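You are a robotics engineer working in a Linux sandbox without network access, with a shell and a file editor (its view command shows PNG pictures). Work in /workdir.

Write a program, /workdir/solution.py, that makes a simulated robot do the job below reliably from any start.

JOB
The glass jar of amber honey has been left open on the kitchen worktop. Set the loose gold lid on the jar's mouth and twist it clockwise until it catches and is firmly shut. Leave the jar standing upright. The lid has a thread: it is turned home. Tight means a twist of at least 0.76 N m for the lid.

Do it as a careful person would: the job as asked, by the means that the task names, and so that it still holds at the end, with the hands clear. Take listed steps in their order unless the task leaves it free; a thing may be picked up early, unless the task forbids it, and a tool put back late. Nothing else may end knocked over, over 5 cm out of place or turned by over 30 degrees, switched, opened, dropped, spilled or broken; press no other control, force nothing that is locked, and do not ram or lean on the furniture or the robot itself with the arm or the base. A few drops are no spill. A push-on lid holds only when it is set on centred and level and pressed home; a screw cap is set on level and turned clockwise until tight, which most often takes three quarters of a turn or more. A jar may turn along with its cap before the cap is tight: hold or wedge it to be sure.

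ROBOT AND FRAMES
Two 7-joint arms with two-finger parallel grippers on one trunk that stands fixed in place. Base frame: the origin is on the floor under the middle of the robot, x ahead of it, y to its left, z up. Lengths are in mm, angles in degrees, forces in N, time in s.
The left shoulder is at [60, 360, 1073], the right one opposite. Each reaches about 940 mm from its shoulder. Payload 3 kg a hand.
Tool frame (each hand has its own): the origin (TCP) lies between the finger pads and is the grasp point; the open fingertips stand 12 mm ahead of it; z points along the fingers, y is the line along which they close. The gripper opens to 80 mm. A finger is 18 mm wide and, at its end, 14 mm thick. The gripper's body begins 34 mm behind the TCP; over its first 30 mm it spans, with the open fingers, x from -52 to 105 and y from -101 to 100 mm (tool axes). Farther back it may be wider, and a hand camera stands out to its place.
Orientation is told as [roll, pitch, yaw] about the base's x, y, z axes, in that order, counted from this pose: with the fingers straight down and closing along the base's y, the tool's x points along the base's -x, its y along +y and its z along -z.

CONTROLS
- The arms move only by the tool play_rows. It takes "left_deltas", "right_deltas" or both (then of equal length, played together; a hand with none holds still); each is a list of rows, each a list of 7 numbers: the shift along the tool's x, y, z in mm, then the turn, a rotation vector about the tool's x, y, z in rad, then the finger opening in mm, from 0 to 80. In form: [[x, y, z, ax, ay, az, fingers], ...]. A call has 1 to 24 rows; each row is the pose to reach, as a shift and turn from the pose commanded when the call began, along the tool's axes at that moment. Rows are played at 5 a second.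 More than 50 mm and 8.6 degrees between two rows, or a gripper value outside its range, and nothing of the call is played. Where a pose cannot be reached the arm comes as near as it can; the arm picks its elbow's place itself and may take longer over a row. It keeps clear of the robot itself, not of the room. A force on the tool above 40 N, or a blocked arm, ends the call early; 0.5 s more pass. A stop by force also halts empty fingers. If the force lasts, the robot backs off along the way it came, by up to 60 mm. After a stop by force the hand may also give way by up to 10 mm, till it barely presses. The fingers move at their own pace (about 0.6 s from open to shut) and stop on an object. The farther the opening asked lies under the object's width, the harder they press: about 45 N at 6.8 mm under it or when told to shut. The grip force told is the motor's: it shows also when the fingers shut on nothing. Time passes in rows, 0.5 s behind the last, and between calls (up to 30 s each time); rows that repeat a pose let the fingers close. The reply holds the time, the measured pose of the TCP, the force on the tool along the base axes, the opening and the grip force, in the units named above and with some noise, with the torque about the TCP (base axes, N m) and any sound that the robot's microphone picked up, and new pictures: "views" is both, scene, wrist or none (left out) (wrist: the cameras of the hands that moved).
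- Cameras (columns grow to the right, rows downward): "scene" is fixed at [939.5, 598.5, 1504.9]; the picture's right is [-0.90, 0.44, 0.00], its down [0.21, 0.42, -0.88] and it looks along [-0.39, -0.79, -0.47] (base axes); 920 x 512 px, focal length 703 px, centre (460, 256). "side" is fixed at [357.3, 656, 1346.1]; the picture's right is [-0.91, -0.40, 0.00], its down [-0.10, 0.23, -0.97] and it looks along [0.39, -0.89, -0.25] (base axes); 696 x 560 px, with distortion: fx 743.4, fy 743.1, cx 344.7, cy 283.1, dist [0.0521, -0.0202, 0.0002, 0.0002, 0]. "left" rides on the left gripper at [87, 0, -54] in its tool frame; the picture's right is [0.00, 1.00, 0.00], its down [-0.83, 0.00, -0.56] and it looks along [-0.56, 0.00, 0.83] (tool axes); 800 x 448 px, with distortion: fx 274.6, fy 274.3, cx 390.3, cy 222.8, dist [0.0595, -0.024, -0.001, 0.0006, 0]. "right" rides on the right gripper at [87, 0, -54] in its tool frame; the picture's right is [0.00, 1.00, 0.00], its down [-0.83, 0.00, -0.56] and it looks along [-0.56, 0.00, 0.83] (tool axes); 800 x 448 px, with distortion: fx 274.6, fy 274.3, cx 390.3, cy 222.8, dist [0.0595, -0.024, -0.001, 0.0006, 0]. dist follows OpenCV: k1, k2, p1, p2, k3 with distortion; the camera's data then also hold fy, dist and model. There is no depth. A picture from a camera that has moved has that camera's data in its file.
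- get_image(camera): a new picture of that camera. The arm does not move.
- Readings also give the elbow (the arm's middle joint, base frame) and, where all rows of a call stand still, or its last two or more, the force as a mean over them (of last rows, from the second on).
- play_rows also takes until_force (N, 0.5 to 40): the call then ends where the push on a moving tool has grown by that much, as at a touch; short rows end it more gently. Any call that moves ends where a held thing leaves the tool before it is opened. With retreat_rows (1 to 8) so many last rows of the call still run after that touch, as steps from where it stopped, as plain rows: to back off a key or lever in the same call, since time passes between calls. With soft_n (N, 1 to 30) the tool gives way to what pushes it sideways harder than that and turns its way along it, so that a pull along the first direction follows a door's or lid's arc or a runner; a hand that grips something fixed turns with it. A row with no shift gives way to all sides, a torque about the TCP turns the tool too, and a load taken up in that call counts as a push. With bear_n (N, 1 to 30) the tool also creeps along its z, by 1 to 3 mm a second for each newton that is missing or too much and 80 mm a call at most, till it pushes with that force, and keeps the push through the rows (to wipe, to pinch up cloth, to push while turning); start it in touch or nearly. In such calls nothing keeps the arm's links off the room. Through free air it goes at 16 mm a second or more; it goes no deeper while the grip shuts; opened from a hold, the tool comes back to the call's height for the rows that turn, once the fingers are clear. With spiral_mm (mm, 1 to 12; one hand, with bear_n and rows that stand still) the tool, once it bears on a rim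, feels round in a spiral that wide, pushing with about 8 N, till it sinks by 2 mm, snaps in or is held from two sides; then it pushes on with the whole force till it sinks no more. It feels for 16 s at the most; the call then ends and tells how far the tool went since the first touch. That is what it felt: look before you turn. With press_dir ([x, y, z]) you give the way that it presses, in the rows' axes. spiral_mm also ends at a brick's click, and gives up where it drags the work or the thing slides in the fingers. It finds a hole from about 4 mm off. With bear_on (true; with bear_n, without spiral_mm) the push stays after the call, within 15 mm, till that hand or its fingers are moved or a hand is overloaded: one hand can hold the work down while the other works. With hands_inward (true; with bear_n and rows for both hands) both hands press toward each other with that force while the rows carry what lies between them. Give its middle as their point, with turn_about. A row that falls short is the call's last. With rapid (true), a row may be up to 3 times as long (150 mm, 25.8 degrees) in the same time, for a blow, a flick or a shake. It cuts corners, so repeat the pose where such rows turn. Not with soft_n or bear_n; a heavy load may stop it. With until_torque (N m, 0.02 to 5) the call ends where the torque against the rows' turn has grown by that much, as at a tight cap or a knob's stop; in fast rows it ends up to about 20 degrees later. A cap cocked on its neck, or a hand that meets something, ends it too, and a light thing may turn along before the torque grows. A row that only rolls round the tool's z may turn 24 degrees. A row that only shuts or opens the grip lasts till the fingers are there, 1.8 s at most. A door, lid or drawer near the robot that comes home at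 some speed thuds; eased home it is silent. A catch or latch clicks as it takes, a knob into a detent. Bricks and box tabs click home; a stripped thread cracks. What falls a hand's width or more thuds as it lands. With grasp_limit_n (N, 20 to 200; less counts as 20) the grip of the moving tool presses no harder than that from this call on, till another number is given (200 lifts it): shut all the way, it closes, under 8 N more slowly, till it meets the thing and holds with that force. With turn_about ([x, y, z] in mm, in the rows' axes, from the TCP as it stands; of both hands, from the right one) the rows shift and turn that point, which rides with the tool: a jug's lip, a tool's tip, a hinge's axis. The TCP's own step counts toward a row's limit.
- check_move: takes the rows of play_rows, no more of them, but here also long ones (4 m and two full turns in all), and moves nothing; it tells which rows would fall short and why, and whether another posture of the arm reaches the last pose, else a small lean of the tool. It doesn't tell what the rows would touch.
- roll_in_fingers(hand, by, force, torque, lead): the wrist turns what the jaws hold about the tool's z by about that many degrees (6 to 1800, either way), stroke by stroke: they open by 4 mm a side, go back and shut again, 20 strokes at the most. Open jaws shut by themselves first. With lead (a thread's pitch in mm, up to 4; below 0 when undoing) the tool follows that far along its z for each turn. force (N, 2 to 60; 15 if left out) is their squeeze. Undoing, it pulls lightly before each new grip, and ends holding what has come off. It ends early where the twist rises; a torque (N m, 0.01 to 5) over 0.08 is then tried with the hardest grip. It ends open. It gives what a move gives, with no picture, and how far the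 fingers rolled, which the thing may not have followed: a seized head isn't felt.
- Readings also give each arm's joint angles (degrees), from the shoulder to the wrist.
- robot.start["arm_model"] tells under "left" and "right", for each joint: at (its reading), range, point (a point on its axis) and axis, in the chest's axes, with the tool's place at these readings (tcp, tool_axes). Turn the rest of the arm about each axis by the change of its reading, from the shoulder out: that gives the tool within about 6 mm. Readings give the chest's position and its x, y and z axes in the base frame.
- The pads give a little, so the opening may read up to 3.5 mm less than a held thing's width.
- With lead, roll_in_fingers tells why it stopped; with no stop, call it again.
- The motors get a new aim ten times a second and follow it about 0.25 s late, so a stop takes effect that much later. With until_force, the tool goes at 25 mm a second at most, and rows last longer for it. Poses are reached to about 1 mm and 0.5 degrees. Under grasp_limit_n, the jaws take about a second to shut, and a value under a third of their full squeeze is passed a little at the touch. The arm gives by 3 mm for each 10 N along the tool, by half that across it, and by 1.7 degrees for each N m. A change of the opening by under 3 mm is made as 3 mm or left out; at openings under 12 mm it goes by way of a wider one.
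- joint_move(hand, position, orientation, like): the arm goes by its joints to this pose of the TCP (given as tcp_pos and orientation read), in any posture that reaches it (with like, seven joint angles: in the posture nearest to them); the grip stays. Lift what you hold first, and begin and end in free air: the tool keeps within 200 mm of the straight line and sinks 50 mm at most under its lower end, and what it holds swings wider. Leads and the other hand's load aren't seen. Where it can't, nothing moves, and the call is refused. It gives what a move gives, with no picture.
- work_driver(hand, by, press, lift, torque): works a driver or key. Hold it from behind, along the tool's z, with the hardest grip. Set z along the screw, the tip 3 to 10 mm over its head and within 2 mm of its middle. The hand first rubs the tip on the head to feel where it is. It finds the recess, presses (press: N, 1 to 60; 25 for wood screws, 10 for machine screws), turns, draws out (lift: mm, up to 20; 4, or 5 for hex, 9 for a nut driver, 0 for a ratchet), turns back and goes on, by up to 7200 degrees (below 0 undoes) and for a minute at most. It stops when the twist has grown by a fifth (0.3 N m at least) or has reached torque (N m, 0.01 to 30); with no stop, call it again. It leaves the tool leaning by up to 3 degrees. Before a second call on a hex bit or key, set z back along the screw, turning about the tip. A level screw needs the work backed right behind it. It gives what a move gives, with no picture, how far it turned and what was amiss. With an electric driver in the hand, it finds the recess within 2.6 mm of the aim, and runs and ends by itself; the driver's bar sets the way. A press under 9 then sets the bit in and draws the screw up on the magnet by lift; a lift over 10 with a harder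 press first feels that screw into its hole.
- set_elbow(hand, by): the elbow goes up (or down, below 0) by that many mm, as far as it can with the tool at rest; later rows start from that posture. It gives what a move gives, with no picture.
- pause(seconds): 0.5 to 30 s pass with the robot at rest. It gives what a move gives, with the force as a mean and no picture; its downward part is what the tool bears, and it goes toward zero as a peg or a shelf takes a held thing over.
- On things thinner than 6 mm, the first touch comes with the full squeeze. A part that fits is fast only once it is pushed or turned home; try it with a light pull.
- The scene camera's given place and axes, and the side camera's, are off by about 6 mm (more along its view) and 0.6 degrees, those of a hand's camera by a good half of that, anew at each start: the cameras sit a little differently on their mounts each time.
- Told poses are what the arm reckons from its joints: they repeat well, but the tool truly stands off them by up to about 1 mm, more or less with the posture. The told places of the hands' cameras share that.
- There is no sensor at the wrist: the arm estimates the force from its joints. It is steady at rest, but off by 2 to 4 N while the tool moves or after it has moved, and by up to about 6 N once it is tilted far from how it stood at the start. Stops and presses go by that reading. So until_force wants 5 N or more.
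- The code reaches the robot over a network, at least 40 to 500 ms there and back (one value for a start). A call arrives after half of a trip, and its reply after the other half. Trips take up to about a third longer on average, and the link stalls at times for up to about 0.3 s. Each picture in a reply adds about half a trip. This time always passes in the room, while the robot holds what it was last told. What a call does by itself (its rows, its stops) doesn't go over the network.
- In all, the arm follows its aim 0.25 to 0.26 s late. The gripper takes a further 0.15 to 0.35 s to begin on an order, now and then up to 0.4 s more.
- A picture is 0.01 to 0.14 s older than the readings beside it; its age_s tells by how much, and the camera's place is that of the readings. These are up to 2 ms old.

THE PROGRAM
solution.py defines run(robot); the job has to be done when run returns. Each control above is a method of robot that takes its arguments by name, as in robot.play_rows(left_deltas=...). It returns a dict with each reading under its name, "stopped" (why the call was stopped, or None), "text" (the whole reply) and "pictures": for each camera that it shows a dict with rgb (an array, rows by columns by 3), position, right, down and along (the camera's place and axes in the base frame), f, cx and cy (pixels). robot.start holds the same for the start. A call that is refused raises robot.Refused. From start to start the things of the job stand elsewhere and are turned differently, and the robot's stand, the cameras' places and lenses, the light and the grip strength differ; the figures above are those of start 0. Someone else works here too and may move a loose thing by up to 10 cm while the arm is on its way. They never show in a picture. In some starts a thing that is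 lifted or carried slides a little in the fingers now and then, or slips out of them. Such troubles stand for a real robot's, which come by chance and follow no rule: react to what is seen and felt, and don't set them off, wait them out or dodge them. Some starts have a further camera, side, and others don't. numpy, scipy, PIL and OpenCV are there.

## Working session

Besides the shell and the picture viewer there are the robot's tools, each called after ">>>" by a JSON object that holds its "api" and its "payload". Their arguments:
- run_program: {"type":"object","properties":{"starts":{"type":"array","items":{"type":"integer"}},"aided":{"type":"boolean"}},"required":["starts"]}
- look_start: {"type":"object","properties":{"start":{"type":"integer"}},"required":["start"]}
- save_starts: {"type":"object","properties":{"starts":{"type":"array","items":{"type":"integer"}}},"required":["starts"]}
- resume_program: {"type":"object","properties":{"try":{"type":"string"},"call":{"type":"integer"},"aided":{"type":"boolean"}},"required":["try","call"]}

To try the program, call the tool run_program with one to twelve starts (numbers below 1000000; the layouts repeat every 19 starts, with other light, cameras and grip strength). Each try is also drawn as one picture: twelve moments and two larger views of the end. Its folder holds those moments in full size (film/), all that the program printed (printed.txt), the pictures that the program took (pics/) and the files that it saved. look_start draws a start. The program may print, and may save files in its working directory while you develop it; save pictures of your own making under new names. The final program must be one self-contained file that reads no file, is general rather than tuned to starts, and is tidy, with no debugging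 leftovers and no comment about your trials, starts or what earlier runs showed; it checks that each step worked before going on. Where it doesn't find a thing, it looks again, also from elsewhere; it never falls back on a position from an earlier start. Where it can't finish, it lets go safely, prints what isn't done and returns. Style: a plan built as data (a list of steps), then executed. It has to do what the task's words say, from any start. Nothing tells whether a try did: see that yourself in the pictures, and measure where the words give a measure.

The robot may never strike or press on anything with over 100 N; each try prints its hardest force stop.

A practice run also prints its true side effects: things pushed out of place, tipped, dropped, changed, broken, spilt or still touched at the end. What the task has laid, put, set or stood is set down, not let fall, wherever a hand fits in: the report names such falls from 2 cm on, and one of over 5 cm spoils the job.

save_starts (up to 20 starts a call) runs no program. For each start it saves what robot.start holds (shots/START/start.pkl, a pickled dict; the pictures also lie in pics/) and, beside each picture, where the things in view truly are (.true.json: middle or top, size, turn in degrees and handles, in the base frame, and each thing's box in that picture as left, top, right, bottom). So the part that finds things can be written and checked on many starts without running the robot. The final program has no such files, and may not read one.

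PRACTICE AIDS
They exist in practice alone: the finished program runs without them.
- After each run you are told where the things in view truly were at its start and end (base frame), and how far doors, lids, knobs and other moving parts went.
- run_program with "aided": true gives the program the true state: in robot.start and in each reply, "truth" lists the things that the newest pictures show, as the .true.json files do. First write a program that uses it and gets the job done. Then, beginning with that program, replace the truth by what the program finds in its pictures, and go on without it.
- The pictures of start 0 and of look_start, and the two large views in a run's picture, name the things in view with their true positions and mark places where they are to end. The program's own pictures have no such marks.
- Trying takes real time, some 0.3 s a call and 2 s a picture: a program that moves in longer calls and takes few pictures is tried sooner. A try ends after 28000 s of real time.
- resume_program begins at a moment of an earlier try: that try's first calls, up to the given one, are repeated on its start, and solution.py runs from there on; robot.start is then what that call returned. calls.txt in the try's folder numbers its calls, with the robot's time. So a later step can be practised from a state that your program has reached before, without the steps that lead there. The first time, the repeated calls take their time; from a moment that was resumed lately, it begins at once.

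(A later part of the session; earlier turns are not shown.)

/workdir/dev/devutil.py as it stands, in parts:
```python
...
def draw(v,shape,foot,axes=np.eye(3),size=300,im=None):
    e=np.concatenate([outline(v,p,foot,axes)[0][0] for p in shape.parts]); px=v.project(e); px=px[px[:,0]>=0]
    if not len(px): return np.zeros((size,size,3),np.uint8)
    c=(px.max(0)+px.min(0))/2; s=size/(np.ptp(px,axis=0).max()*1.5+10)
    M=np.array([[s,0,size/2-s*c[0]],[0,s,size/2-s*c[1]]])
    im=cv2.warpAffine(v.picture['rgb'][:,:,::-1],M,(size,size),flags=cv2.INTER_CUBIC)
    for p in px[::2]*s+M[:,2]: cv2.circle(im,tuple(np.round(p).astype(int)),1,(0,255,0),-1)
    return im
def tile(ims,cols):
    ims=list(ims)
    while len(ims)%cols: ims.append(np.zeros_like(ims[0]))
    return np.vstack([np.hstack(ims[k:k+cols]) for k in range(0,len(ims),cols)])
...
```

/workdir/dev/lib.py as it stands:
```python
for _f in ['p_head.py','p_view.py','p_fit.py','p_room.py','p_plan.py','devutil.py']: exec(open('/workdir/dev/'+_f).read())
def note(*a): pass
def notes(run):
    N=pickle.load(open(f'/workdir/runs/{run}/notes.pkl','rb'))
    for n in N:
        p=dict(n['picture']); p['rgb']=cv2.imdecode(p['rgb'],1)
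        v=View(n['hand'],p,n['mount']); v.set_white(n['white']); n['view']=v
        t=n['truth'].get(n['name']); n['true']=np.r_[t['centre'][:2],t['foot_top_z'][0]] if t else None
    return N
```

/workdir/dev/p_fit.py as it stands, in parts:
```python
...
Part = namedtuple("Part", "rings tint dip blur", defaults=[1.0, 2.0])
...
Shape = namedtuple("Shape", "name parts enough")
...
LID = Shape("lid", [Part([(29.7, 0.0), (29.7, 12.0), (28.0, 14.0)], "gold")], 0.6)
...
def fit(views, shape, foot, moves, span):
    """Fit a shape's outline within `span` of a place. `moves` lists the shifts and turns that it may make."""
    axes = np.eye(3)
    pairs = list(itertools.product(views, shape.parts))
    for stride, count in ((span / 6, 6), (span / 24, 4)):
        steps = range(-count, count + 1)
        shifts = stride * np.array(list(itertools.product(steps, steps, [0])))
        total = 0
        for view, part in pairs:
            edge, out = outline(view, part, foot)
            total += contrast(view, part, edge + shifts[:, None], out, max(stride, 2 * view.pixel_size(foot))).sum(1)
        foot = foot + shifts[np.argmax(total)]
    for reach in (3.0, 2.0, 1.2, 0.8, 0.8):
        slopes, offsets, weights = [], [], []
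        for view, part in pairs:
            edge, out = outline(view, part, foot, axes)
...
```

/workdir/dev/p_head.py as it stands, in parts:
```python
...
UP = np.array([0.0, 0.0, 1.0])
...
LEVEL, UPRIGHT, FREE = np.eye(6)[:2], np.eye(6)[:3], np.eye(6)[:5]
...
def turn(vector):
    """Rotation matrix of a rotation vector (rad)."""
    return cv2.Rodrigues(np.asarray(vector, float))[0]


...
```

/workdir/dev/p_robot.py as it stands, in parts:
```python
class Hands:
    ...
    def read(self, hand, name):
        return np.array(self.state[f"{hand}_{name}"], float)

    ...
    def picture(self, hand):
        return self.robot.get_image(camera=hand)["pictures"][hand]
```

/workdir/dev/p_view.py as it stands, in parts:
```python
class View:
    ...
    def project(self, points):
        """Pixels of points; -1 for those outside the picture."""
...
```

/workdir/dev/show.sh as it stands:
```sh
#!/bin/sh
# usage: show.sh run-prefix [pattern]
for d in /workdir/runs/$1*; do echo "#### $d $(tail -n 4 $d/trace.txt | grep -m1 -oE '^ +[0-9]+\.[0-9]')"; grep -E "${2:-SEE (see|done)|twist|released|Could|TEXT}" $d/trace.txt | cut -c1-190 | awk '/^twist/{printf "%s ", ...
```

```bash
cd /workdir/dev; ./show.sh 018_; grep -n -A60 -m1 '== tighten' /workdir/runs/018_start7/trace.txt | cut -c1-220 | tail -40
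```

```text
#### /workdir/runs/018_start12    173.5
  SEE see jar [844.2 -86.  909.9] sure 0.57 err [ 1.2  0.  -0.1] tilt 0 yaw 28.0 axis [0. 0.] rel [0.2 0.5 0. ]
  SEE see jar [ 692.8 -100.   909.9] sure 0.52 err [ 0.8 -1.  -0.1] tilt 0 yaw 28.0 axis [0. 0.] rel [-0.2 -0.   0. ]
  SEE see jar's [693.  -99.7 909.6] sure 0.71 err [ 1.  -0.7 -0.4] tilt 0 yaw 28.0 axis [0. 0.] rel [ 0.2  0.3 -0.3]
  SEE see jar's [ 694.  -100.4  909.9] sure 0.78 err [ 1.  -1.4 -0.1] tilt 0 yaw 28.0 axis [0. 0.] rel [ 1.  -0.7  0.3]
  SEE see lid [850.2  40.9 909.9] sure 1.0 err [ 1.2  0.9 -0.1] tilt 0 yaw 90.0 axis [0. 0.] rel [156.2 141.3  -0. ]
  SEE see lid [ 695.8 -100.5 1018. ] sure 0.98 err [ 1.8 -0.5 -1. ] tilt 1 yaw 30.0 axis [0.4 0.6] rel [  1.8  -0.1 108. ]
  SEE see lid [ 694.2 -100.6 1008.8] sure 0.93 err [ 1.2 -0.6 -1.2] tilt 1 yaw 30.0 axis [0.6 0.2] rel [ 0.2 -0.2 98.8]
  SEE see lid [ 693.6 -100.8  997.3] sure 0.82 err [ 0.6 -0.8 -0.7] tilt 0 yaw 30.0 axis [-0.7 -0.2] rel [-0.4 -0.4 87.3]
  SEE see lid [ 693.8 -100.7  997.3] sure 0.86 err [ 0.8 -0.7 -0.7] tilt 0 yaw 30.0 axis [-0.1  0.3] rel [-0.1 -0.3 87.4]
0.4 0.73 0.78 0.88 0.82 0.6 0.47 0.53 0.98 0.94 1.13 1.14 1.2    TEXT ["left hand out of reach, approached as far as the arm can: row 1 (row 1: the arm can't take that pose from this posture; short by 0.0 mm and 4.0 degrees)"]
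released 1.2 1.32
  SEE see lid [693.5 -98.  994.9] sure 0.88 err [ 0.5 -1.  -0.1] tilt 1 yaw 111.0 axis [-1.3  0.6] rel [-0.5  2.4 85. ]
  SEE done lid [694.3 -96.7 994.3] sure 1.0 err [ 1.3 -0.7 -0.7] tilt 0 yaw 111.0 axis [0. 0.] rel [ 0.4  3.7 84.4]
#### /workdir/runs/018_start13    187.9
   TEXT ['head pan, tilt: [2.1, 37.5]']
   TEXT ['head pan, tilt: [2.1, 37.5]']
   TEXT ['head pan, tilt: [2.1, 37.5]']
   TEXT ['head pan, tilt: [2.1, 37.5]']
   TEXT ['head pan, tilt: [2.1, 37.5]']
   TEXT ['head pan, tilt: [2.1, 37.5]']
  SEE see jar [ 746.8 -162.   910.5] sure 0.77 err [-1.2  1.   0.5] tilt 0 yaw -29.0 axis [0. 0.] rel [0.  1.7 0. ]
   TEXT ['head pan, tilt: [2.1, 37.5]']
   TEXT ['head pan, tilt: [2.1, 37.5]']
   TEXT ['head pan, tilt: [2.1, 37.5]']
   TEXT ['head pan, tilt: [2.1, 37.5]']
   TEXT ['head pan, tilt: [2.1, 37.5]']
   TEXT ['head pan, tilt: [2.1, 37.5]']
   TEXT ['head pan, tilt: [2.1, 37.5]']
   TEXT ['head pan, tilt: [2.1, 37.5]']
  SEE see jar [ 652.8 -104.   910.5] sure 0.59 err [-2.2 -2.   0.5] tilt 0 yaw -29.0 axis [0. 0.] rel [-0.2 -4.   0. ]
   TEXT ['head pan, tilt: [2.1, 37.5]']
  SEE see jar's [ 654.1 -101.5  908.6] sure 0.76 err [-0.9  0.5 -1.4] tilt 0 yaw -29.0 axis [0. 0.] rel [ 1.3  2.5 -1.9]
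   TEXT ['head pan, tilt: [2.1, 37.5]']
   TEXT ['head pan, tilt: [2.1, 37.5]']
  SEE see jar's [ 654.2 -102.3  909.1] sure 0.82 err [-0.8 -0.3 -0.9] tilt 0 yaw -29.0 axis [0. 0.] rel [ 0.1 -0.8  0.5]
   TEXT ['head pan, tilt: [2.1, 37.5]']
  SEE see lid [681.   89.6 910.5] sure 1.0 err [ 1.  -0.4  0.5] tilt 0 yaw 90.0 axis [0. 0.] rel [ 26.9 191.9   1.4]
   TEXT ['head pan, tilt: [2.1, 37.5]']
   TEXT ['head pan, tilt: [2.1, 37.5]']
   TEXT ['head pan, tilt: [2.1, 37.5]']
  SEE see lid [ 653.3 -101.2 1016.5] sure 0.96 err [-0.7 -0.2 -1.5] tilt 0 yaw 35.0 axis [0.7 0.7] rel [ -0.8   1.1 107.4]
   TEXT ['head pan, tilt: [2.1, 37.5]']
  SEE see lid [ 653.7 -101.9 1008.8] sure 0.95 err [-0.3  0.1 -1.2] tilt 1 yaw 35.0 axis [0.7 1.3] rel [-0.4  0.4 99.7]
   TEXT ['head pan, tilt: [2.1, 37.5]']
  SEE see lid [ 654.8 -103.  1007.7] sure 0.9 err [-0.2  0.  -1.3] tilt 0 yaw 35.0 axis [-0.   0.4] rel [ 0.6 -0.6 98.7]
   TEXT ['head pan, tilt: [2.1, 37.5]']
  SEE see lid [ 654.6 -101.9 1007.5] sure 0.97 err [-0.4  0.1 -1.5] tilt 0 yaw 35.0 axis [ 0.4 -0.1] rel [ 0.5  0.4 98.5]
   TEXT ['head pan, tilt: [2.1, 37.5]']
  SEE see lid [ 653.7 -102.  1008.9] sure 0.97 err [-0.3 -0.  -1.1] tilt 0 yaw 35.0 axis [0.6 0.9] rel [-0.5  0.3 99.8]
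   TEXT ['head pan, tilt: [2.1, 37.5]']
   TEXT ['head pan, tilt: [2.1, 37.5]']
  SEE see lid [ 653.9 -102.1  996.6] sure 0.83 err [-1.1 -0.1 -1.4] tilt 0 yaw 35.0 axis [-0.2 -0. ] rel [-0.2  0.2 87.5]
   TEXT ['head pan, tilt: [2.1, 37.5]']
   TEXT ['head pan, tilt: [2.1, 37.5]']
  SEE see lid [ 654.  -102.1  996.6] sure 0.89 err [-1.  -0.1 -1.4] tilt 0 yaw 35.0 axis [-0.3  0.2] rel [-0.1  0.2 87.5]
   TEXT ['head pan, tilt: [2.1, 37.5]']
   TEXT ['head pan, tilt: [2.1, 37.5]']
   TEXT ['head pan, tilt: [2.1, 37.5]']
   TEXT ['head pan, tilt: [2.1, 37.5]']
   TEXT ['head pan, tilt: [2.1, 37.5]']
   TEXT ['head pan, tilt: [2.1, 37.5]']
   TEXT ['head pan, tilt: [2.1, 37.5]']
   TEXT ['head pan, tilt: [2.1, 37.5]']
   TEXT ['head pan, tilt: [2.1, 37.5]']
   TEXT ['head pan, tilt: [2.1, 37.5]']
   TEXT ['head pan, tilt: [2.1, 37.5]']
   TEXT ['head pan, tilt: [2.1, 37.5]']
   TEXT ['head pan, tilt: [2.1, 37.5]']
   TEXT ['head pan, tilt: [2.1, 37.5]']
   TEXT ['head pan, tilt: [2.1, 37.5]']
   TEXT ['head pan, tilt: [2.1, 37.5]']
   TEXT ['head pan, tilt: [2.1, 37.5]']
   TEXT ['head pan, tilt: [2.1, 37.5]']
   TEXT ['head pan, tilt: [2.1, 37.5]']
   TEXT ['head pan, tilt: [2.1, 37.5]']
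0.68    TEXT ['head pan, tilt: [2.1, 37.5]']
0.72    TEXT ['head pan, tilt: [2.1, 37.5]']
0.72    TEXT ['head pan, tilt: [2.1, 37.5]']
0.67    TEXT ['head pan, tilt: [2.1, 37.5]']
0.68    TEXT ['head pan, tilt: [2.1, 37.5]']
0.38    TEXT ['head pan, tilt: [2.1, 37.5]']
0.55    TEXT ['head pan, tilt: [2.1, 37.5]']
0.9    TEXT ['head pan, tilt: [2.1, 37.5]']
0.92    TEXT ['head pan, tilt: [2.1, 37.5]']
1.08    TEXT ['head pan, tilt: [2.1, 37.5]']
1.18    TEXT ["left hand out of reach, approached as far as the arm can: row 1 (row 1: the arm can't take that pose from this posture; short by 0.0 mm and 3.0 degrees)", 'head pan, tilt: [2.1, 37
   TEXT ['head pan, tilt: [2.1, 37.5]']
released 1.18 1.24
  SEE see lid [ 653.8 -102.4  993.7] sure 0.84 err [-1.2 -0.4 -2.3] tilt 0 yaw 132.0 axis [-1.   0.8] rel [-0.3 -0.  84.7]
   TEXT ['head pan, tilt: [2.1, 37.5]']
   TEXT ['head pan, tilt: [2.1, 37.5]']
   TEXT ['head pan, tilt: [2.1, 37.5]']
   TEXT ['head pan, tilt: [2.1, 37.5]']
   TEXT ['head pan, tilt: [2.1, 37.5]']
  SEE done lid [ 653.9 -103.6  994.5] sure 1.0 err [-1.1 -1.6 -1.5] tilt 0 yaw 132.0 axis [0. 0.] rel [-0.2 -1.3 85.5]
#### /workdir/runs/018_start14    162.1
  SEE see jar [756.9  -7.2 909.1] sure 0.59 err [ 1.9 -0.2 -0.9] tilt 0 yaw -153.0 axis [0. 0.] rel [1.6 1.1 0. ]
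  SEE see jar [602.2 -68.8 909.1] sure 0.72 err [ 0.2 -0.8 -0.9] tilt 0 yaw -153.0 axis [0. 0.] rel [-2.8  1.2  0. ]
  SEE see jar's [601.7 -68.5 908.3] sure 0.93 err [-0.3 -0.5 -1.7] tilt 0 yaw -153.0 axis [0. 0.] rel [-0.5  0.3 -0.8]
  SEE see jar's [601.7 -68.8 908.2] sure 0.77 err [-0.3 -0.8 -1.8] tilt 0 yaw -153.0 axis [0. 0.] rel [-0.  -0.3 -0.1]
  SEE see lid [571.2  38.2 909.1] sure 1.0 err [ 0.2 -1.8 -0.9] tilt 0 yaw 90.0 axis [0. 0.] rel [-30.5 107.    1. ]
  SEE see lid [ 600.3  -65.  1015.8] sure 0.98 err [ 0.3 -0.  -2.2] tilt 0 yaw 95.0 axis [0.3 0.5] rel [ -1.3   3.8 107.7]
  SEE see lid [ 601.4  -68.6 1007.7] sure 0.94 err [-0.6  0.4 -2.3] tilt 0 yaw 95.0 axis [0.3 0.7] rel [-0.3  0.2 99.5]
  SEE see lid [601.3 -68.7 996.1] sure 0.87 err [-0.7 -0.7 -1.9] tilt 0 yaw 95.0 axis [-1.6 -0.1] rel [-0.4  0.1 88. ]
  SEE see lid [601.5 -68.8 996.3] sure 0.92 err [-0.5  0.2 -1.7] tilt 0 yaw 95.0 axis [-1.6 -0.5] rel [-0.2 -0.  88.2]
0.44 0.45 0.55 0.57 0.8 0.94 1.03 1.15 1.26 released 1.26 1.33
  SEE see lid [602.  -68.3 993.8] sure 0.81 err [ 0.  -0.3 -1.2] tilt 1 yaw -171.0 axis [-1.3  0.4] rel [ 0.3  0.5 85.7]
  SEE done lid [601.6 -68.9 994. ] sure 1.0 err [-0.4 -0.9 -2. ] tilt 0 yaw -171.0 axis [0. 0.] rel [-0.1 -0.1 85.9]
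#### /workdir/runs/018_start7 
  SEE see jar [ 705.  -182.2  909.3] sure 0.8 err [-0.  -1.2 -0.7] tilt 0 yaw -12.0 axis [0. 0.] rel [0.1 0.3 0. ]
Could not bring the jar within reach of both hands: the move was stopped: stopped in row 10 (right hand): the held thing left the tool; the commanded pose is now the measured one
  SEE see jar [ 687.2 -130.3  909.1] sure 0.82 err [-0.8 -1.3 -0.9] tilt 0 yaw -13.0 axis [0. 0.] rel [-0.3  0.2  0. ]
  SEE see jar [ 673.8 -101.1  909.1] sure 0.58 err [-0.2 -1.1 -0.9] tilt 0 yaw -14.0 axis [0. 0.] rel [ 0.8 -1.1  0. ]
  SEE see jar's [ 674.  -101.3  909.8] sure 0.89 err [ 0.  -1.3 -0.2] tilt 0 yaw -14.0 axis [0. 0.] rel [ 0.2 -0.2  0.7]
  SEE see jar's [ 674.1 -102.1  909.8] sure 0.9 err [ 0.1 -2.1 -0.2] tilt 0 yaw -15.0 axis [0. 0.] rel [ 0.1 -0.8  0. ]
  SEE see lid [769.3  40.1 909.1] sure 1.0 err [ 1.3  0.1 -0.9] tilt 0 yaw 90.0 axis [0. 0.] rel [ 95.2 142.2  -0.7]
  SEE see lid [ 674.5 -102.9 1017.2] sure 0.98 err [ 0.5 -1.9 -0.8] tilt 0 yaw 35.0 axis [0.3 0.8] rel [  0.4  -0.8 107.4]
  SEE see lid [ 674.  -102.8 1009.1] sure 0.87 err [ 0.  -1.8 -0.9] tilt 0 yaw 35.0 axis [-0.1  0.3] rel [-0.  -0.7 99.3]
  SEE see lid [ 673.9 -101.9 1009.3] sure 0.93 err [-0.1 -1.9 -0.7] tilt 0 yaw 35.0 axis [0.5 0.7] rel [-0.1  0.2 99.5]
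  SEE see lid [ 673.6 -101.6  996.9] sure 0.83 err [-0.4 -1.6 -1.1] tilt 0 yaw 35.0 axis [-0.8 -0.7] rel [-0.5  0.6 87.1]
  SEE see lid [ 673.5 -101.8  997.3] sure 0.87 err [-0.5 -1.8 -0.7] tilt 0 yaw 35.0 axis [-1.2  0. ] rel [-0.5  0.3 87.4]
0.52 0.72 0.43 0.66 0.82 0.7 0.42 0.48 0.75 1.01 1.03 1.13 1.22 released 1.22 1.21
  SEE see lid [673.5 -98.2 997.6] sure 0.99 err [-0.5 -0.2  2.6] tilt 1 yaw 128.0 axis [ 1.6 10.2] rel [-0.5  3.9 87.8]
Could not tighten the lid: the lid has jammed before it is home
  SEE see lid [673.3 -98.4 998.1] sure 0.91 err [-0.7  0.6  3.1] tilt 1 yaw 128.0 axis [ 2.6 10.4] rel [-0.7  3.7 88.2]
Could not see that the lid sits level: the lid does not sit level over the mouth
  SEE see lid [673.6 -98.5 998. ] sure 0.99 err [-0.4  0.5  3. ] tilt 1 yaw 128.0 axis [ 1.5 10.8] rel [-0.4  3.6 88.1]
Could not set the lid on the mouth: the left hand fell short of its goal
Could not find the jar and the lid: the lid is not to be seen
Could not find the jar and the lid: the lid is not to be seen
Could not find the jar and the lid: the lid is not to be seen
Could not find the jar and the lid: the lid is not to be seen
121-   225.0 left  [ 674.4 -101.4 1008.   -73.4   21.8] err [ 0.1  0.3  0.4  0.5 -0.1] F [1.8 2.5 2.7] Tz 1.03 -0.68 w 57.6 41.6 
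122-twist 1.01
123-   226.7 left  [ 674.8 -101.4 1007.9  -76.2   21.9] err [0.5 0.3 0.3 0.2 0. ] F [2.3 1.  3.8] Tz 1.02 -0.72 w 57.6 42.2 
124-twist 1.03
125-   228.5 left  [ 674.8 -101.8 1008.   -78.5   21.7] err [ 0.5 -0.   0.4  0.3 -0.2] F [3.  1.8 3.6] Tz 1.13 -0.82 w 57.6 41.9 
126-twist 1.13
127-   230.2 left  [ 674.2 -102.1 1007.8  -81.    22.1] err [-0.1 -0.3  0.2  0.3  0.2] F [2.8 3.  4.4] Tz 1.17 -0.95 w 57.6 41.7 
128-twist 1.22
129-   232.2 left  [ 671.7 -103.2 1005.   -83.6   22. ] err [-2.5 -1.1 -2.8 -2.6 -0.1] F [-1.  -1.8  1.7] Tz -0.04 0.23 w 71.6 0.0 
130-released 1.22 1.21
131-  SEE see lid [673.5 -98.2 997.6] sure 0.99 err [-0.5 -0.2  2.6] tilt 1 yaw 128.0 axis [ 1.6 10.2] rel [-0.5  3.9 87.8]
132-Could not tighten the lid: the lid has jammed before it is home
133-== see that the lid sits level
134-   236.2 left  [ 671.6 -103.2 1005.3  -83.5   22. ] err [-0.1  0.1  0.3  0.  -0. ] F [-1.8 -2.   1.6] Tz 0.03 0.23 w 71.6 0.0 
135-  SEE see lid [673.3 -98.4 998.1] sure 0.91 err [-0.7  0.6  3.1] tilt 1 yaw 128.0 axis [ 2.6 10.4] rel [-0.7  3.7 88.2]
136-Could not see that the lid sits level: the lid does not sit level over the mouth
137-== set the lid on the mouth
138-  SEE see lid [673.6 -98.5 998. ] sure 0.99 err [-0.4  0.5  3. ] tilt 1 yaw 128.0 axis [ 1.5 10.8] rel [-0.4  3.6 88.1]
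139-   239.0 left  [ 673.8  -98.5 1015.7  -69.8   22.2] err [ 0.2 -0.   0.2  0.2  0.2] F [-1.9 -2.1  2.2] Tz -0.12 0.23 w 71.6 0.1 
140-   240.9 left  [ 673.7  -98.6 1015.5  -69.9   22.2] err [-0.1 -0.1 -0.2 -0.1  0. ] F [-1.6 -2.1  2.1] Tz -0.13 0.24 w 58.3 45.8 
141-   242.8 left  [ 674.4  -98.9 1021.5  -69.9   22. ] err [ 0.7 -0.3 -6.9  0.  -0.2] F [  1.5   0.3 -17.2] Tz -0.18 0.08 w 58.3 46.1 
142-Could not set the lid on the mouth: the left hand fell short of its goal
143-== take the hands clear
144-   245.0 left  [ 674.2  -99.6 1015.6  -69.8   22.1] err [-0.2 -0.7 88.5  0.   0.1] F [-0.2 -0.9  1.8] Tz -0.05 0.37 w 58.3 46.0 stopped in row 6 (left hand): the force on the tool changed by as much as was asked; the
145-   246.8 left  [ 674.2  -98.5 1015.5  -69.9   22.1] err [ 0.   1.1 -0.1 -0.1  0. ] F [-0.3 -1.5  3.4] Tz -0.05 0.33 w 79.9 0.0 
146-   251.3 left  [ 572.2  250.3 1179.   -24.8   20. ] err [-0.8  0.3 -0.1  0.2  0. ] F [-1.  -0.7  1.1] Tz -0.09 0.34 w 79.9 0.1 
147-   252.9 right [ 673.5 -106.9  961.5  -95.5  -81.6] err [ 0.  -0.2 -0.1  0.  -0.3] F [ 1.3 -2.9  1.6] Tz -0.07 0.27 w 79.9 0.1 
148-   258.9 right [ 573.2 -226.5 1179.9  -16.8  -15.3] err [  0.2  23.5   0.8 -41.8 -35.3] F [ 0.5  1.4 -0.1] Tz -0.09 0.0 w 79.9 0.0 
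149-   261.6 right [ 573.2 -250.9 1178.6   24.9   20.2] err [ 0.2 -0.9 -0.5 -0.1  0.2] F [ 0.1  0.3 -0.1] Tz -0.04 -0.25 w 79.9 0.0 
150-== survey the worktop
151-   264.8 left  [ 500.3  170.5 1250.    -0.2   10. ] err [ 0.3  0.5  0.  -0.2  0. ] F [0. 0. 1.] Tz -0.23 -0.25 w 79.9 0.1 
152-   264.8 right [ 499.1 -169.2 1250.7   -0.3   10. ] err [-0.9  0.8  0.7 -0.3  0. ] F [-0.5  0.4  1. ] Tz -0.23 -0.25 w 79.9 0.0 
153-   271.1 left  [ 695.3  270.2 1210.2  -84.6    0.4] err [-0.7  0.2 -0.7  0.4  0.4] F [-1.3 -1.1  2.2] Tz -0.2 -0.1 w 79.9 0.0 
154-   271.1 right [ 696.9 -269.2 1209.    85.1   -0.2] err [ 0.9  0.8 -1.9  0.1 -0.2] F [0.8 0.8 0.7] Tz -0.2 -0.1 w 79.9 0.0 
155-   276.6 left  [ 739.5  150.2 1206.1 -195.2  -35.1] err [-0.5  0.2  0.2 -0.2 -0.1] F [-0.8  0.3  1.3] Tz -0.12 -0.07 w 79.9 0.0 
156-   276.6 right [ 740.4 -149.9 1206.4  195.   -35.1] err [ 0.4  0.1  0.5  0.  -0.1] F [-0.4  0.5  0.9] Tz -0.12 -0.07 w 79.9 0.1 
157-   283.6 left  [ 605.2  255.9 1185.9  -43.2   14. ] err [ 39.2   5.9  10.  -18.2  -6. ] F [-1.8 -1.3  1.7] Tz -0.07 0.01 w 79.9 0.2 
158-   283.6 right [ 604.3 -255.9 1186.2   43.2   14.1] err [38.3 -5.9 10.3 18.2 -5.9] F [ 0.6  0.8 -0.3] Tz -0.07 0.01 w 79.9 0.0 
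159-   285.2 left  [ 566.1  249.8 1176.   -24.7   20.1] err [ 0.1 -0.2  0.1  0.3  0.1] F [-1.  -0.9  0.9] Tz -0.06 0.0 w 79.9 0.0 
160-   285.2 right [ 566.9 -250.6 1176.6   24.6   19.9] err [ 0.9 -0.6  0.7 -0.4 -0.1] F [-0.1  1.2  0. ] Tz -0.06 0.0 w 79.9 0.1 
```

View /workdir/runs/018_start7/film.png

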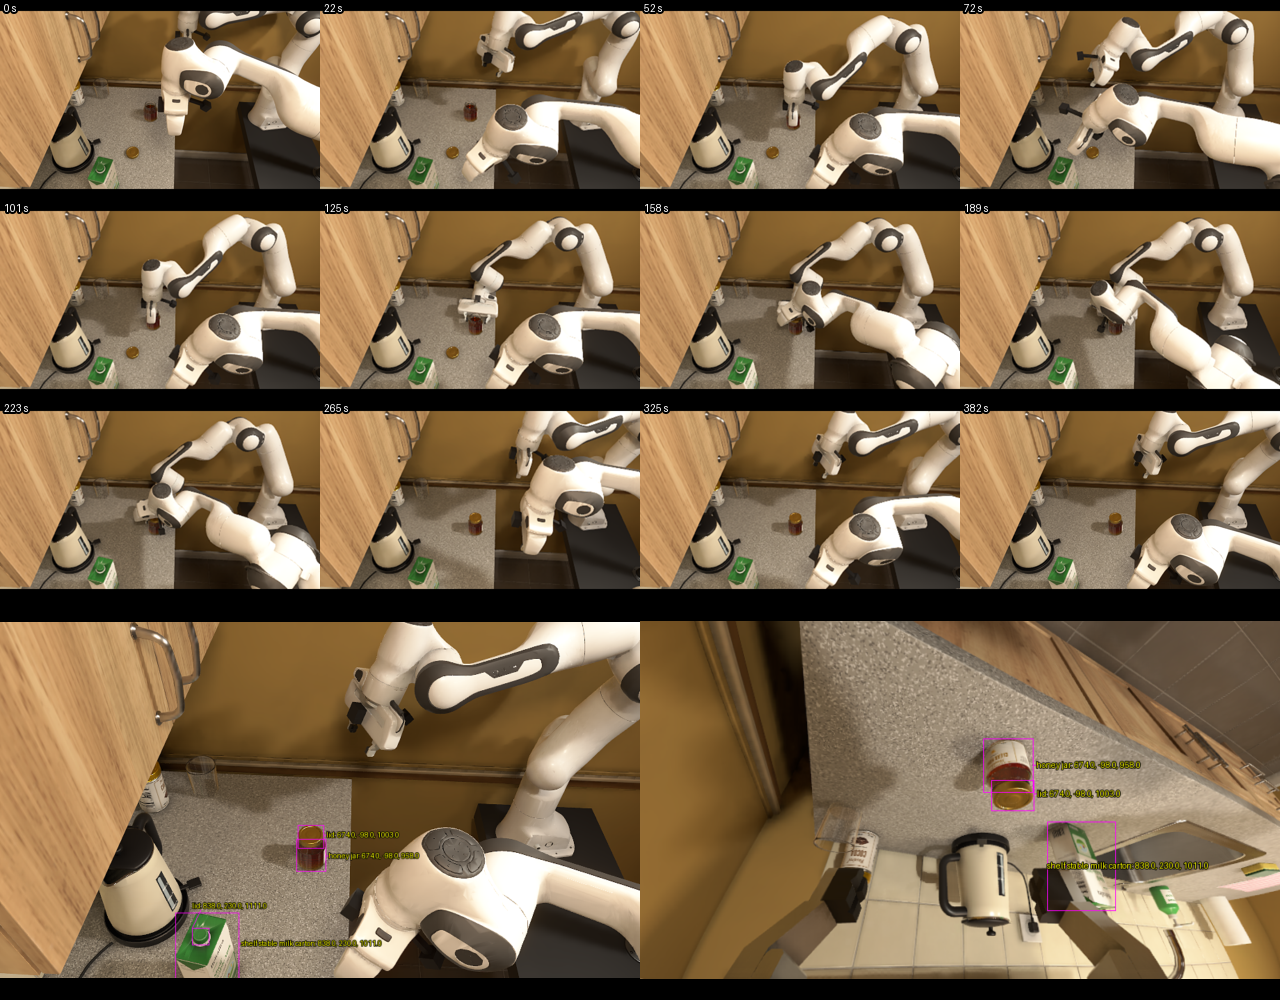

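```bash
cd /workdir/dev; cat > t19.py <<'E'
exec(open('lib.py').read())
N=notes('018_start7'); ims=[]
for n in N[9:13]:
    v=n['view']; ax=turn(np.cross(UP,n['axis']))
    ims.append(draw(v,LID,n['foot'],ax,size=450))
    print(n['foot'],n['axis'],n['true'])
for n in N[11:13]:
    v=n['view']; s=fit([v],LID,n['true'],UPRIGHT,6); print(s); ims.append(draw(v,LID,s.foot,size=450))
cv2.imwrite('a.png',tile(ims,3))
E
python3 t19.py
```

```text
[ 673.57 -101.56  996.91] [-0.01 -0.01  1.  ] [ 674. -100.  998.]
[ 673.55 -101.78  997.27] [-0.02  0.    1.  ] [ 674. -100.  998.]
[673.52 -98.18 997.62] [0.03 0.18 0.98] [674. -98. 995.]
[673.35 -98.43 998.06] [0.05 0.18 0.98] [674. -99. 995.]
Sighting(foot=array([ 673.89, -100.07,  995.37]), axis=array([0., 0., 1.]), share=np.float64(0.7333333333333333))
Sighting(foot=array([ 673.87, -100.08,  995.28]), axis=array([0., 0., 1.]), share=np.float64(0.7083333333333334))
```

View /workdir/dev/a.png

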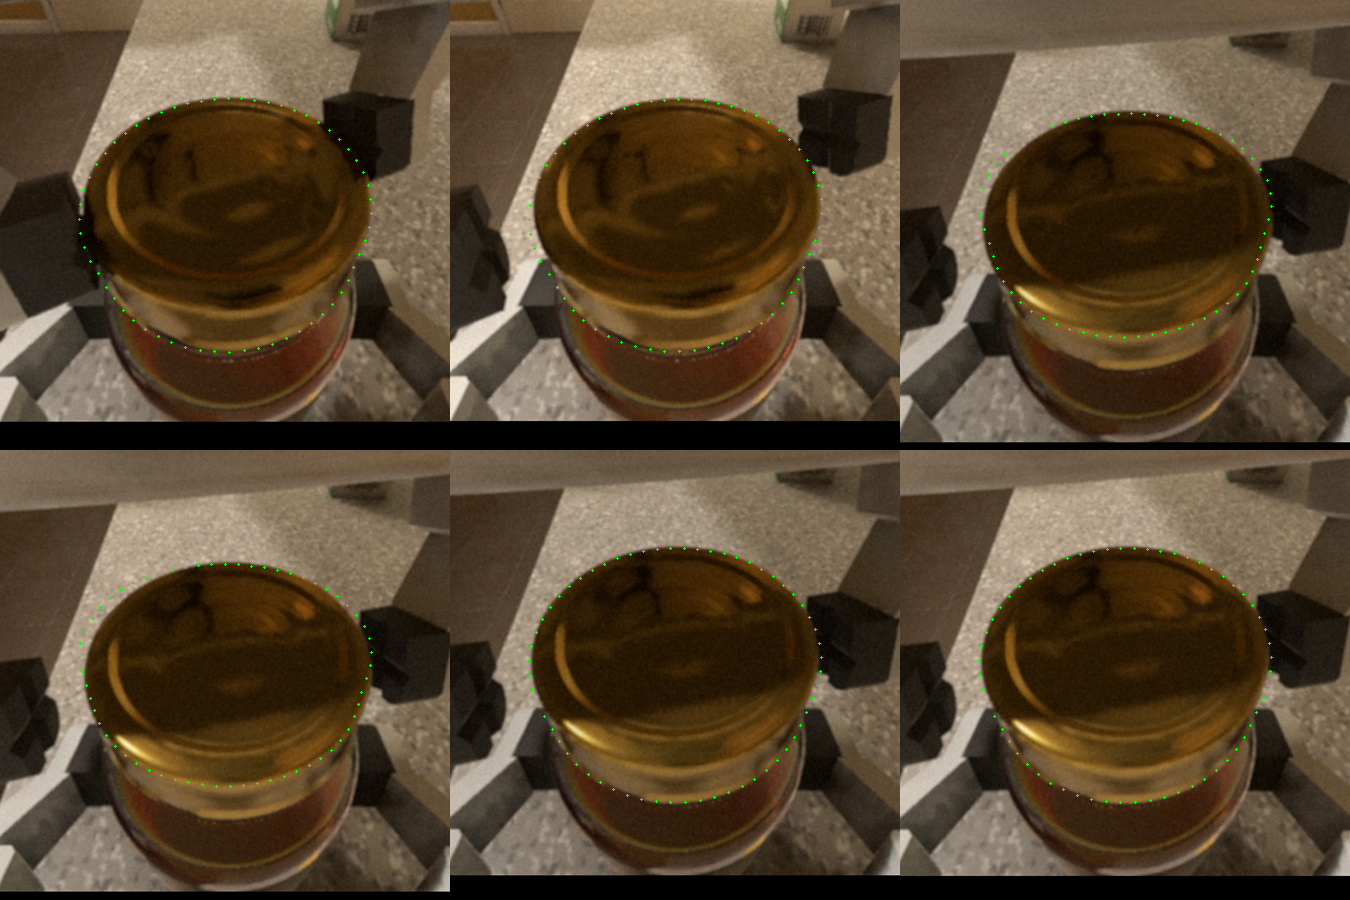

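```bash
cd /workdir/dev; cat > t20.py <<'E'
exec(open('lib.py').read())
rows=[]
sel=[('018_start7',11),('018_start7',10),('018_start12',-2),('018_start13',-2),('018_start14',-2),('011_start1',-1),('011_start3',-1),('012_start9',-1)]
for run,k in sel:
    try: n=notes(run)[k]
    except Exception as e: print(run,e); continue
    v=n['view']; c=v.project(n['true'][None]+7*UP)[0].astype(int); sl=np.s_[max(c[1]-110,0):max(c[1]-110,0)+220,c[0]-110:c[0]+110]
    soft=cv2.GaussianBlur(v.log,(0,0),0.6)-n['white']; red=soft[...,0]-soft[...,1]; yel=soft[...,1]-soft[...,2]
    g=lambda a,lo,hi: cv2.applyColorMap((np.clip((a[sl]-lo)/(hi-lo),0,1)*255).astype(np.uint8),cv2.COLORMAP_TURBO)
    rows+=[v.picture['rgb'][sl][:,:,::-1],g(v.tint['gold'],0,.8),g(red,0,1),g(yel,0,1.5)]
cv2.imwrite('a.png',tile(rows,8))
E
python3 t20.py
```

```text
(no output)
```

View /workdir/dev/a.png

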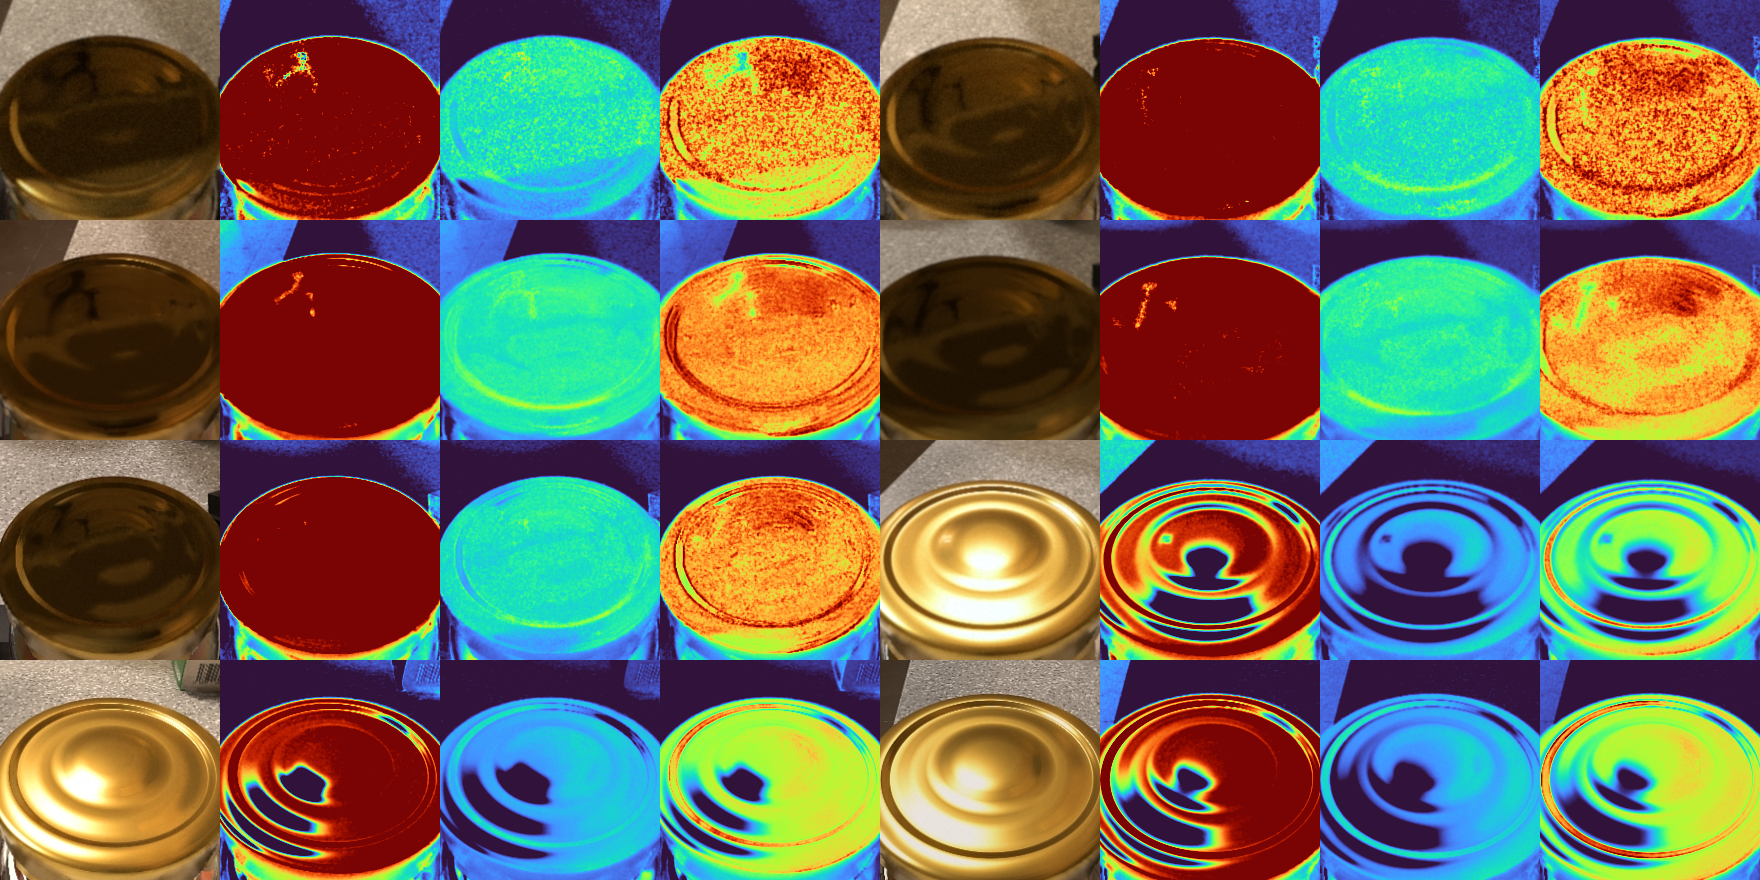

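```bash
cd /workdir/dev; sed -i 's/sl=np.s_\[.*\]$/sl=np.s_[c[1]-20:c[1]+150,c[0]-130:c[0]+130]/; s/tile(rows,8)/tile(rows,4)/' t20.py; python3 t20.py
```

```text
(no output)
```

View /workdir/dev/a.png

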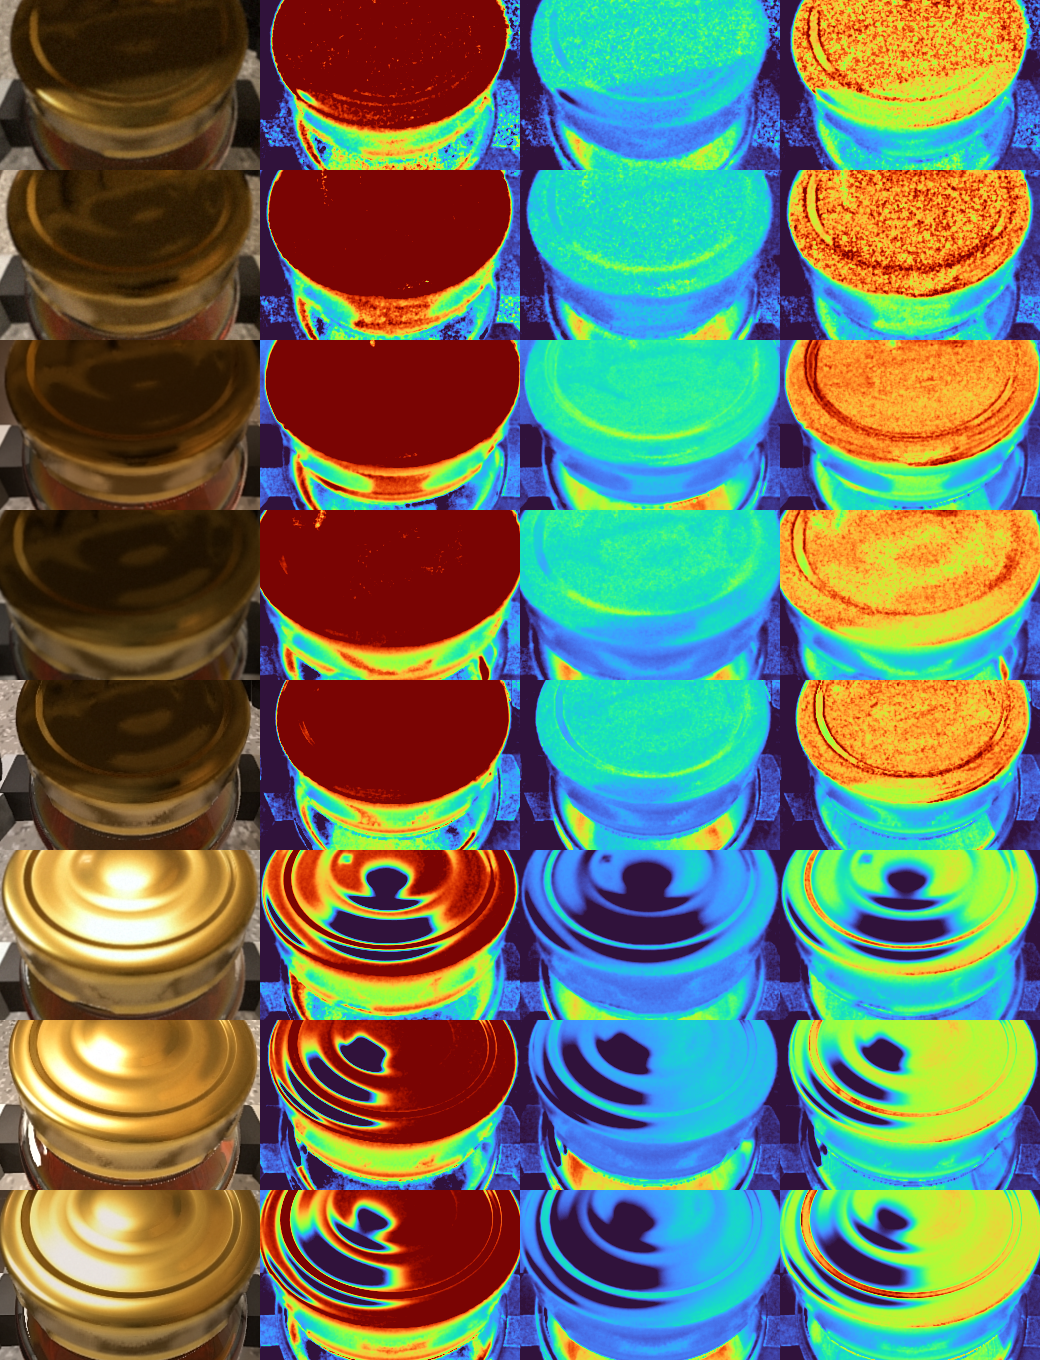

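```bash
cd /workdir/dev; ls /workdir/runs | tr '\n' ' '; cat > t21.py <<'E'
exec(open('lib.py').read())
D=[]
for d in sorted(glob.glob('/workdir/runs/01[1-9]_start*')):
    if not os.path.exists(d+'/notes.pkl'): continue
    for n in notes(os.path.basename(d)):
        if n['name']=='lid' and n['hand']=='right' and n['true'] is not None and n['jar'] is not None and np.linalg.norm((n['true']-n['jar'])[:2])<12:
            n['run']=os.path.basename(d); D.append(n)
print(len(D))
HULL=Part([(29.7, 0.0), (29.7, 12.0), (28.0, 14.0)], "gold")
rng=np.random.default_rng(0)
from multiprocessing import Pool
def test(S):
    rng=np.random.default_rng(0); R=[]
    for n in D:
        ref=fit([n['view']],LID,n['true'],UPRIGHT,3).foot
        F=[fit([n['view']],S,ref+rng.uniform(-1,1,3)*[4,4,7],FREE,15) for k in range(3)]
        for s in F: R.append(np.r_[s.foot-ref,np.degrees(s.axis[:2]),s.share,n['truth']['lid'].get('tilt',0),n['true'][2]-910])
    R=np.array(R); ok=R[:,6]<=1.5; lean=np.hypot(R[:,3],R[:,4]); out=''
    for nm,m in (('on',ok&(R[:,7]<93)),('hover',ok&(R[:,7]>=93))):
        out+=f"\n   {nm} {m.sum()} med {np.median(R[m,:5],0)} sd {R[m,:5].std(0)} lean>4: {(lean[m]>4).sum()} p90 {np.percentile(lean[m],90):.1f} share {R[m,5].min():.2f}"
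    return out
V={'old':LID}
for h in (10,11,12): V[f'face{h}']=Shape('lid',[HULL,Part([(29.7,h),(29.7,12.0),(28,14.0)],'gold')],.6)
V['faceonly11']=Shape('lid',[Part([(29.7,11),(29.7,12.0),(28,14.0)],'gold')],.6)
with Pool(2) as p:
    for k,r in zip(V,p.map(test,V.values())): print(k,r)
E
time python3 t21.py
```

```text
002_start5 003_start18 004_start18 005_start18 006_start18 007_start0 007_start14 007_start3 008_start0 008_start1 008_start2 008_start3 008_start4 008_start5 008_start6 008_start7 008_start8 008_start9 009_start10 009_start11 009_start12 009_start13 009_start14 009_start15 009_start16 009_start17 009_start18 010_start2 011_start0 011_start1 011_start3 011_start4 012_start10 012_start11 012_start2 012_start5 012_start6 012_start7 012_start8 012_start9 013_start7 014_start2 015_start2 016_start2 017_start0 018_start12 018_start13 018_start14 018_start7 80
old 
   on 108 med [ 0.13  0.69 -0.13 -0.41  2.05] sd [1.78 3.88 2.92 3.02 4.06] lean>4: 54 p90 9.8 share 0.42
   hover 126 med [-0.08 -0.05  0.02  0.08  0.49] sd [1.99 3.87 2.7  2.81 3.53] lean>4: 50 p90 7.8 share 0.36
face10 
   on 108 med [ 0.09  1.01 -0.12  0.1   1.25] sd [1.94 3.8  3.09 3.01 3.28] lean>4: 42 p90 6.6 share 0.45
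   hover 126 med [-0.15  0.1   0.15  0.04  1.24] sd [2.66 4.59 3.14 2.12 2.69] lean>4: 36 p90 5.6 share 0.40
face11 
   on 108 med [-0.03  0.89 -0.11  0.06  1.3 ] sd [1.93 4.1  2.92 3.11 3.47] lean>4: 42 p90 7.0 share 0.42
   hover 126 med [-0.09  0.04  0.12 -0.32  1.23] sd [2.47 4.35 3.13 1.96 2.51] lean>4: 34 p90 5.9 share 0.42
face12 
   on 108 med [ 0.12  0.63 -0.15  0.11  1.21] sd [1.86 3.99 2.69 3.3  3.12] lean>4: 42 p90 6.9 share 0.45
   hover 126 med [-0.2   0.12  0.07 -0.39  1.33] sd [2.61 4.3  2.86 1.94 2.02] lean>4: 35 p90 5.0 share 0.40
faceonly11 
   on 108 med [ 0.13  1.22 -0.25  0.25  1.16] sd [2.12 3.32 3.16 2.48 2.95] lean>4: 29 p90 6.1 share 0.48
   hover 126 med [ 0.16 -0.05  0.11  0.36 -1.16] sd [2.68 3.94 3.77 1.82 4.15] lean>4: 37 p90 7.8 share 0.45
real	0m13.486s
user	0m21.441s
sys	0m0.807s
```

```bash
cd /workdir/dev; python3 - <<'E'
s=open('p_fit.py').read()
s=s.replace('''        steps = range(-count, count + 1)
        shifts = stride * np.array(list(itertools.product(steps, steps, [0])))
''','''        shifts = stride * np.array(list(itertools.product(range(-count, count + 1), repeat=len(moves[:3])))) @ moves[:3, :3]
''')
open('p_fit.py','w').write(s)
E
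time python3 t21.py
```

```text
80
old 
   on 108 med [-0.02  0.12 -0.22 -0.14 -0.1 ] sd [0.51 1.63 0.36 0.93 2.33] lean>4: 18 p90 5.6 share 0.71
   hover 126 med [ 0.03 -0.06  0.07  0.29  0.18] sd [0.09 0.15 0.19 0.35 0.5 ] lean>4: 0 p90 1.0 share 0.85
face10 
   on 108 med [ 0.12  1.31 -0.2   0.18  1.9 ] sd [0.24 0.35 0.18 0.46 0.66] lean>4: 0 p90 2.3 share 0.87
   hover 126 med [0.02 0.17 0.19 0.15 0.9 ] sd [0.17 0.5  0.19 0.38 0.8 ] lean>4: 0 p90 2.2 share 0.87
face11 
   on 108 med [ 0.13  1.2  -0.23  0.14  1.44] sd [0.19 0.32 0.2  0.32 0.53] lean>4: 0 p90 1.8 share 0.88
   hover 126 med [-0.05  0.28  0.22 -0.02  1.14] sd [0.16 0.35 0.17 0.38 0.67] lean>4: 0 p90 1.9 share 0.85
face12 
   on 108 med [ 0.12  1.08 -0.33  0.11  0.94] sd [0.15 0.34 0.21 0.26 0.48] lean>4: 0 p90 1.2 share 0.87
   hover 126 med [-0.06  0.15  0.19 -0.01  0.92] sd [0.13 0.23 0.17 0.37 0.59] lean>4: 0 p90 1.5 share 0.84
faceonly11 
   on 108 med [ 0.13  1.21 -0.24  0.22  1.48] sd [0.19 0.37 0.21 0.27 0.72] lean>4: 0 p90 1.9 share 0.70
   hover 126 med [-0.04  0.39  0.18  0.27  0.71] sd [0.45 2.21 0.29 0.71 2.25] lean>4: 5 p90 3.6 share 0.78
real	0m50.615s
user	1m21.490s
sys	0m9.994s
```

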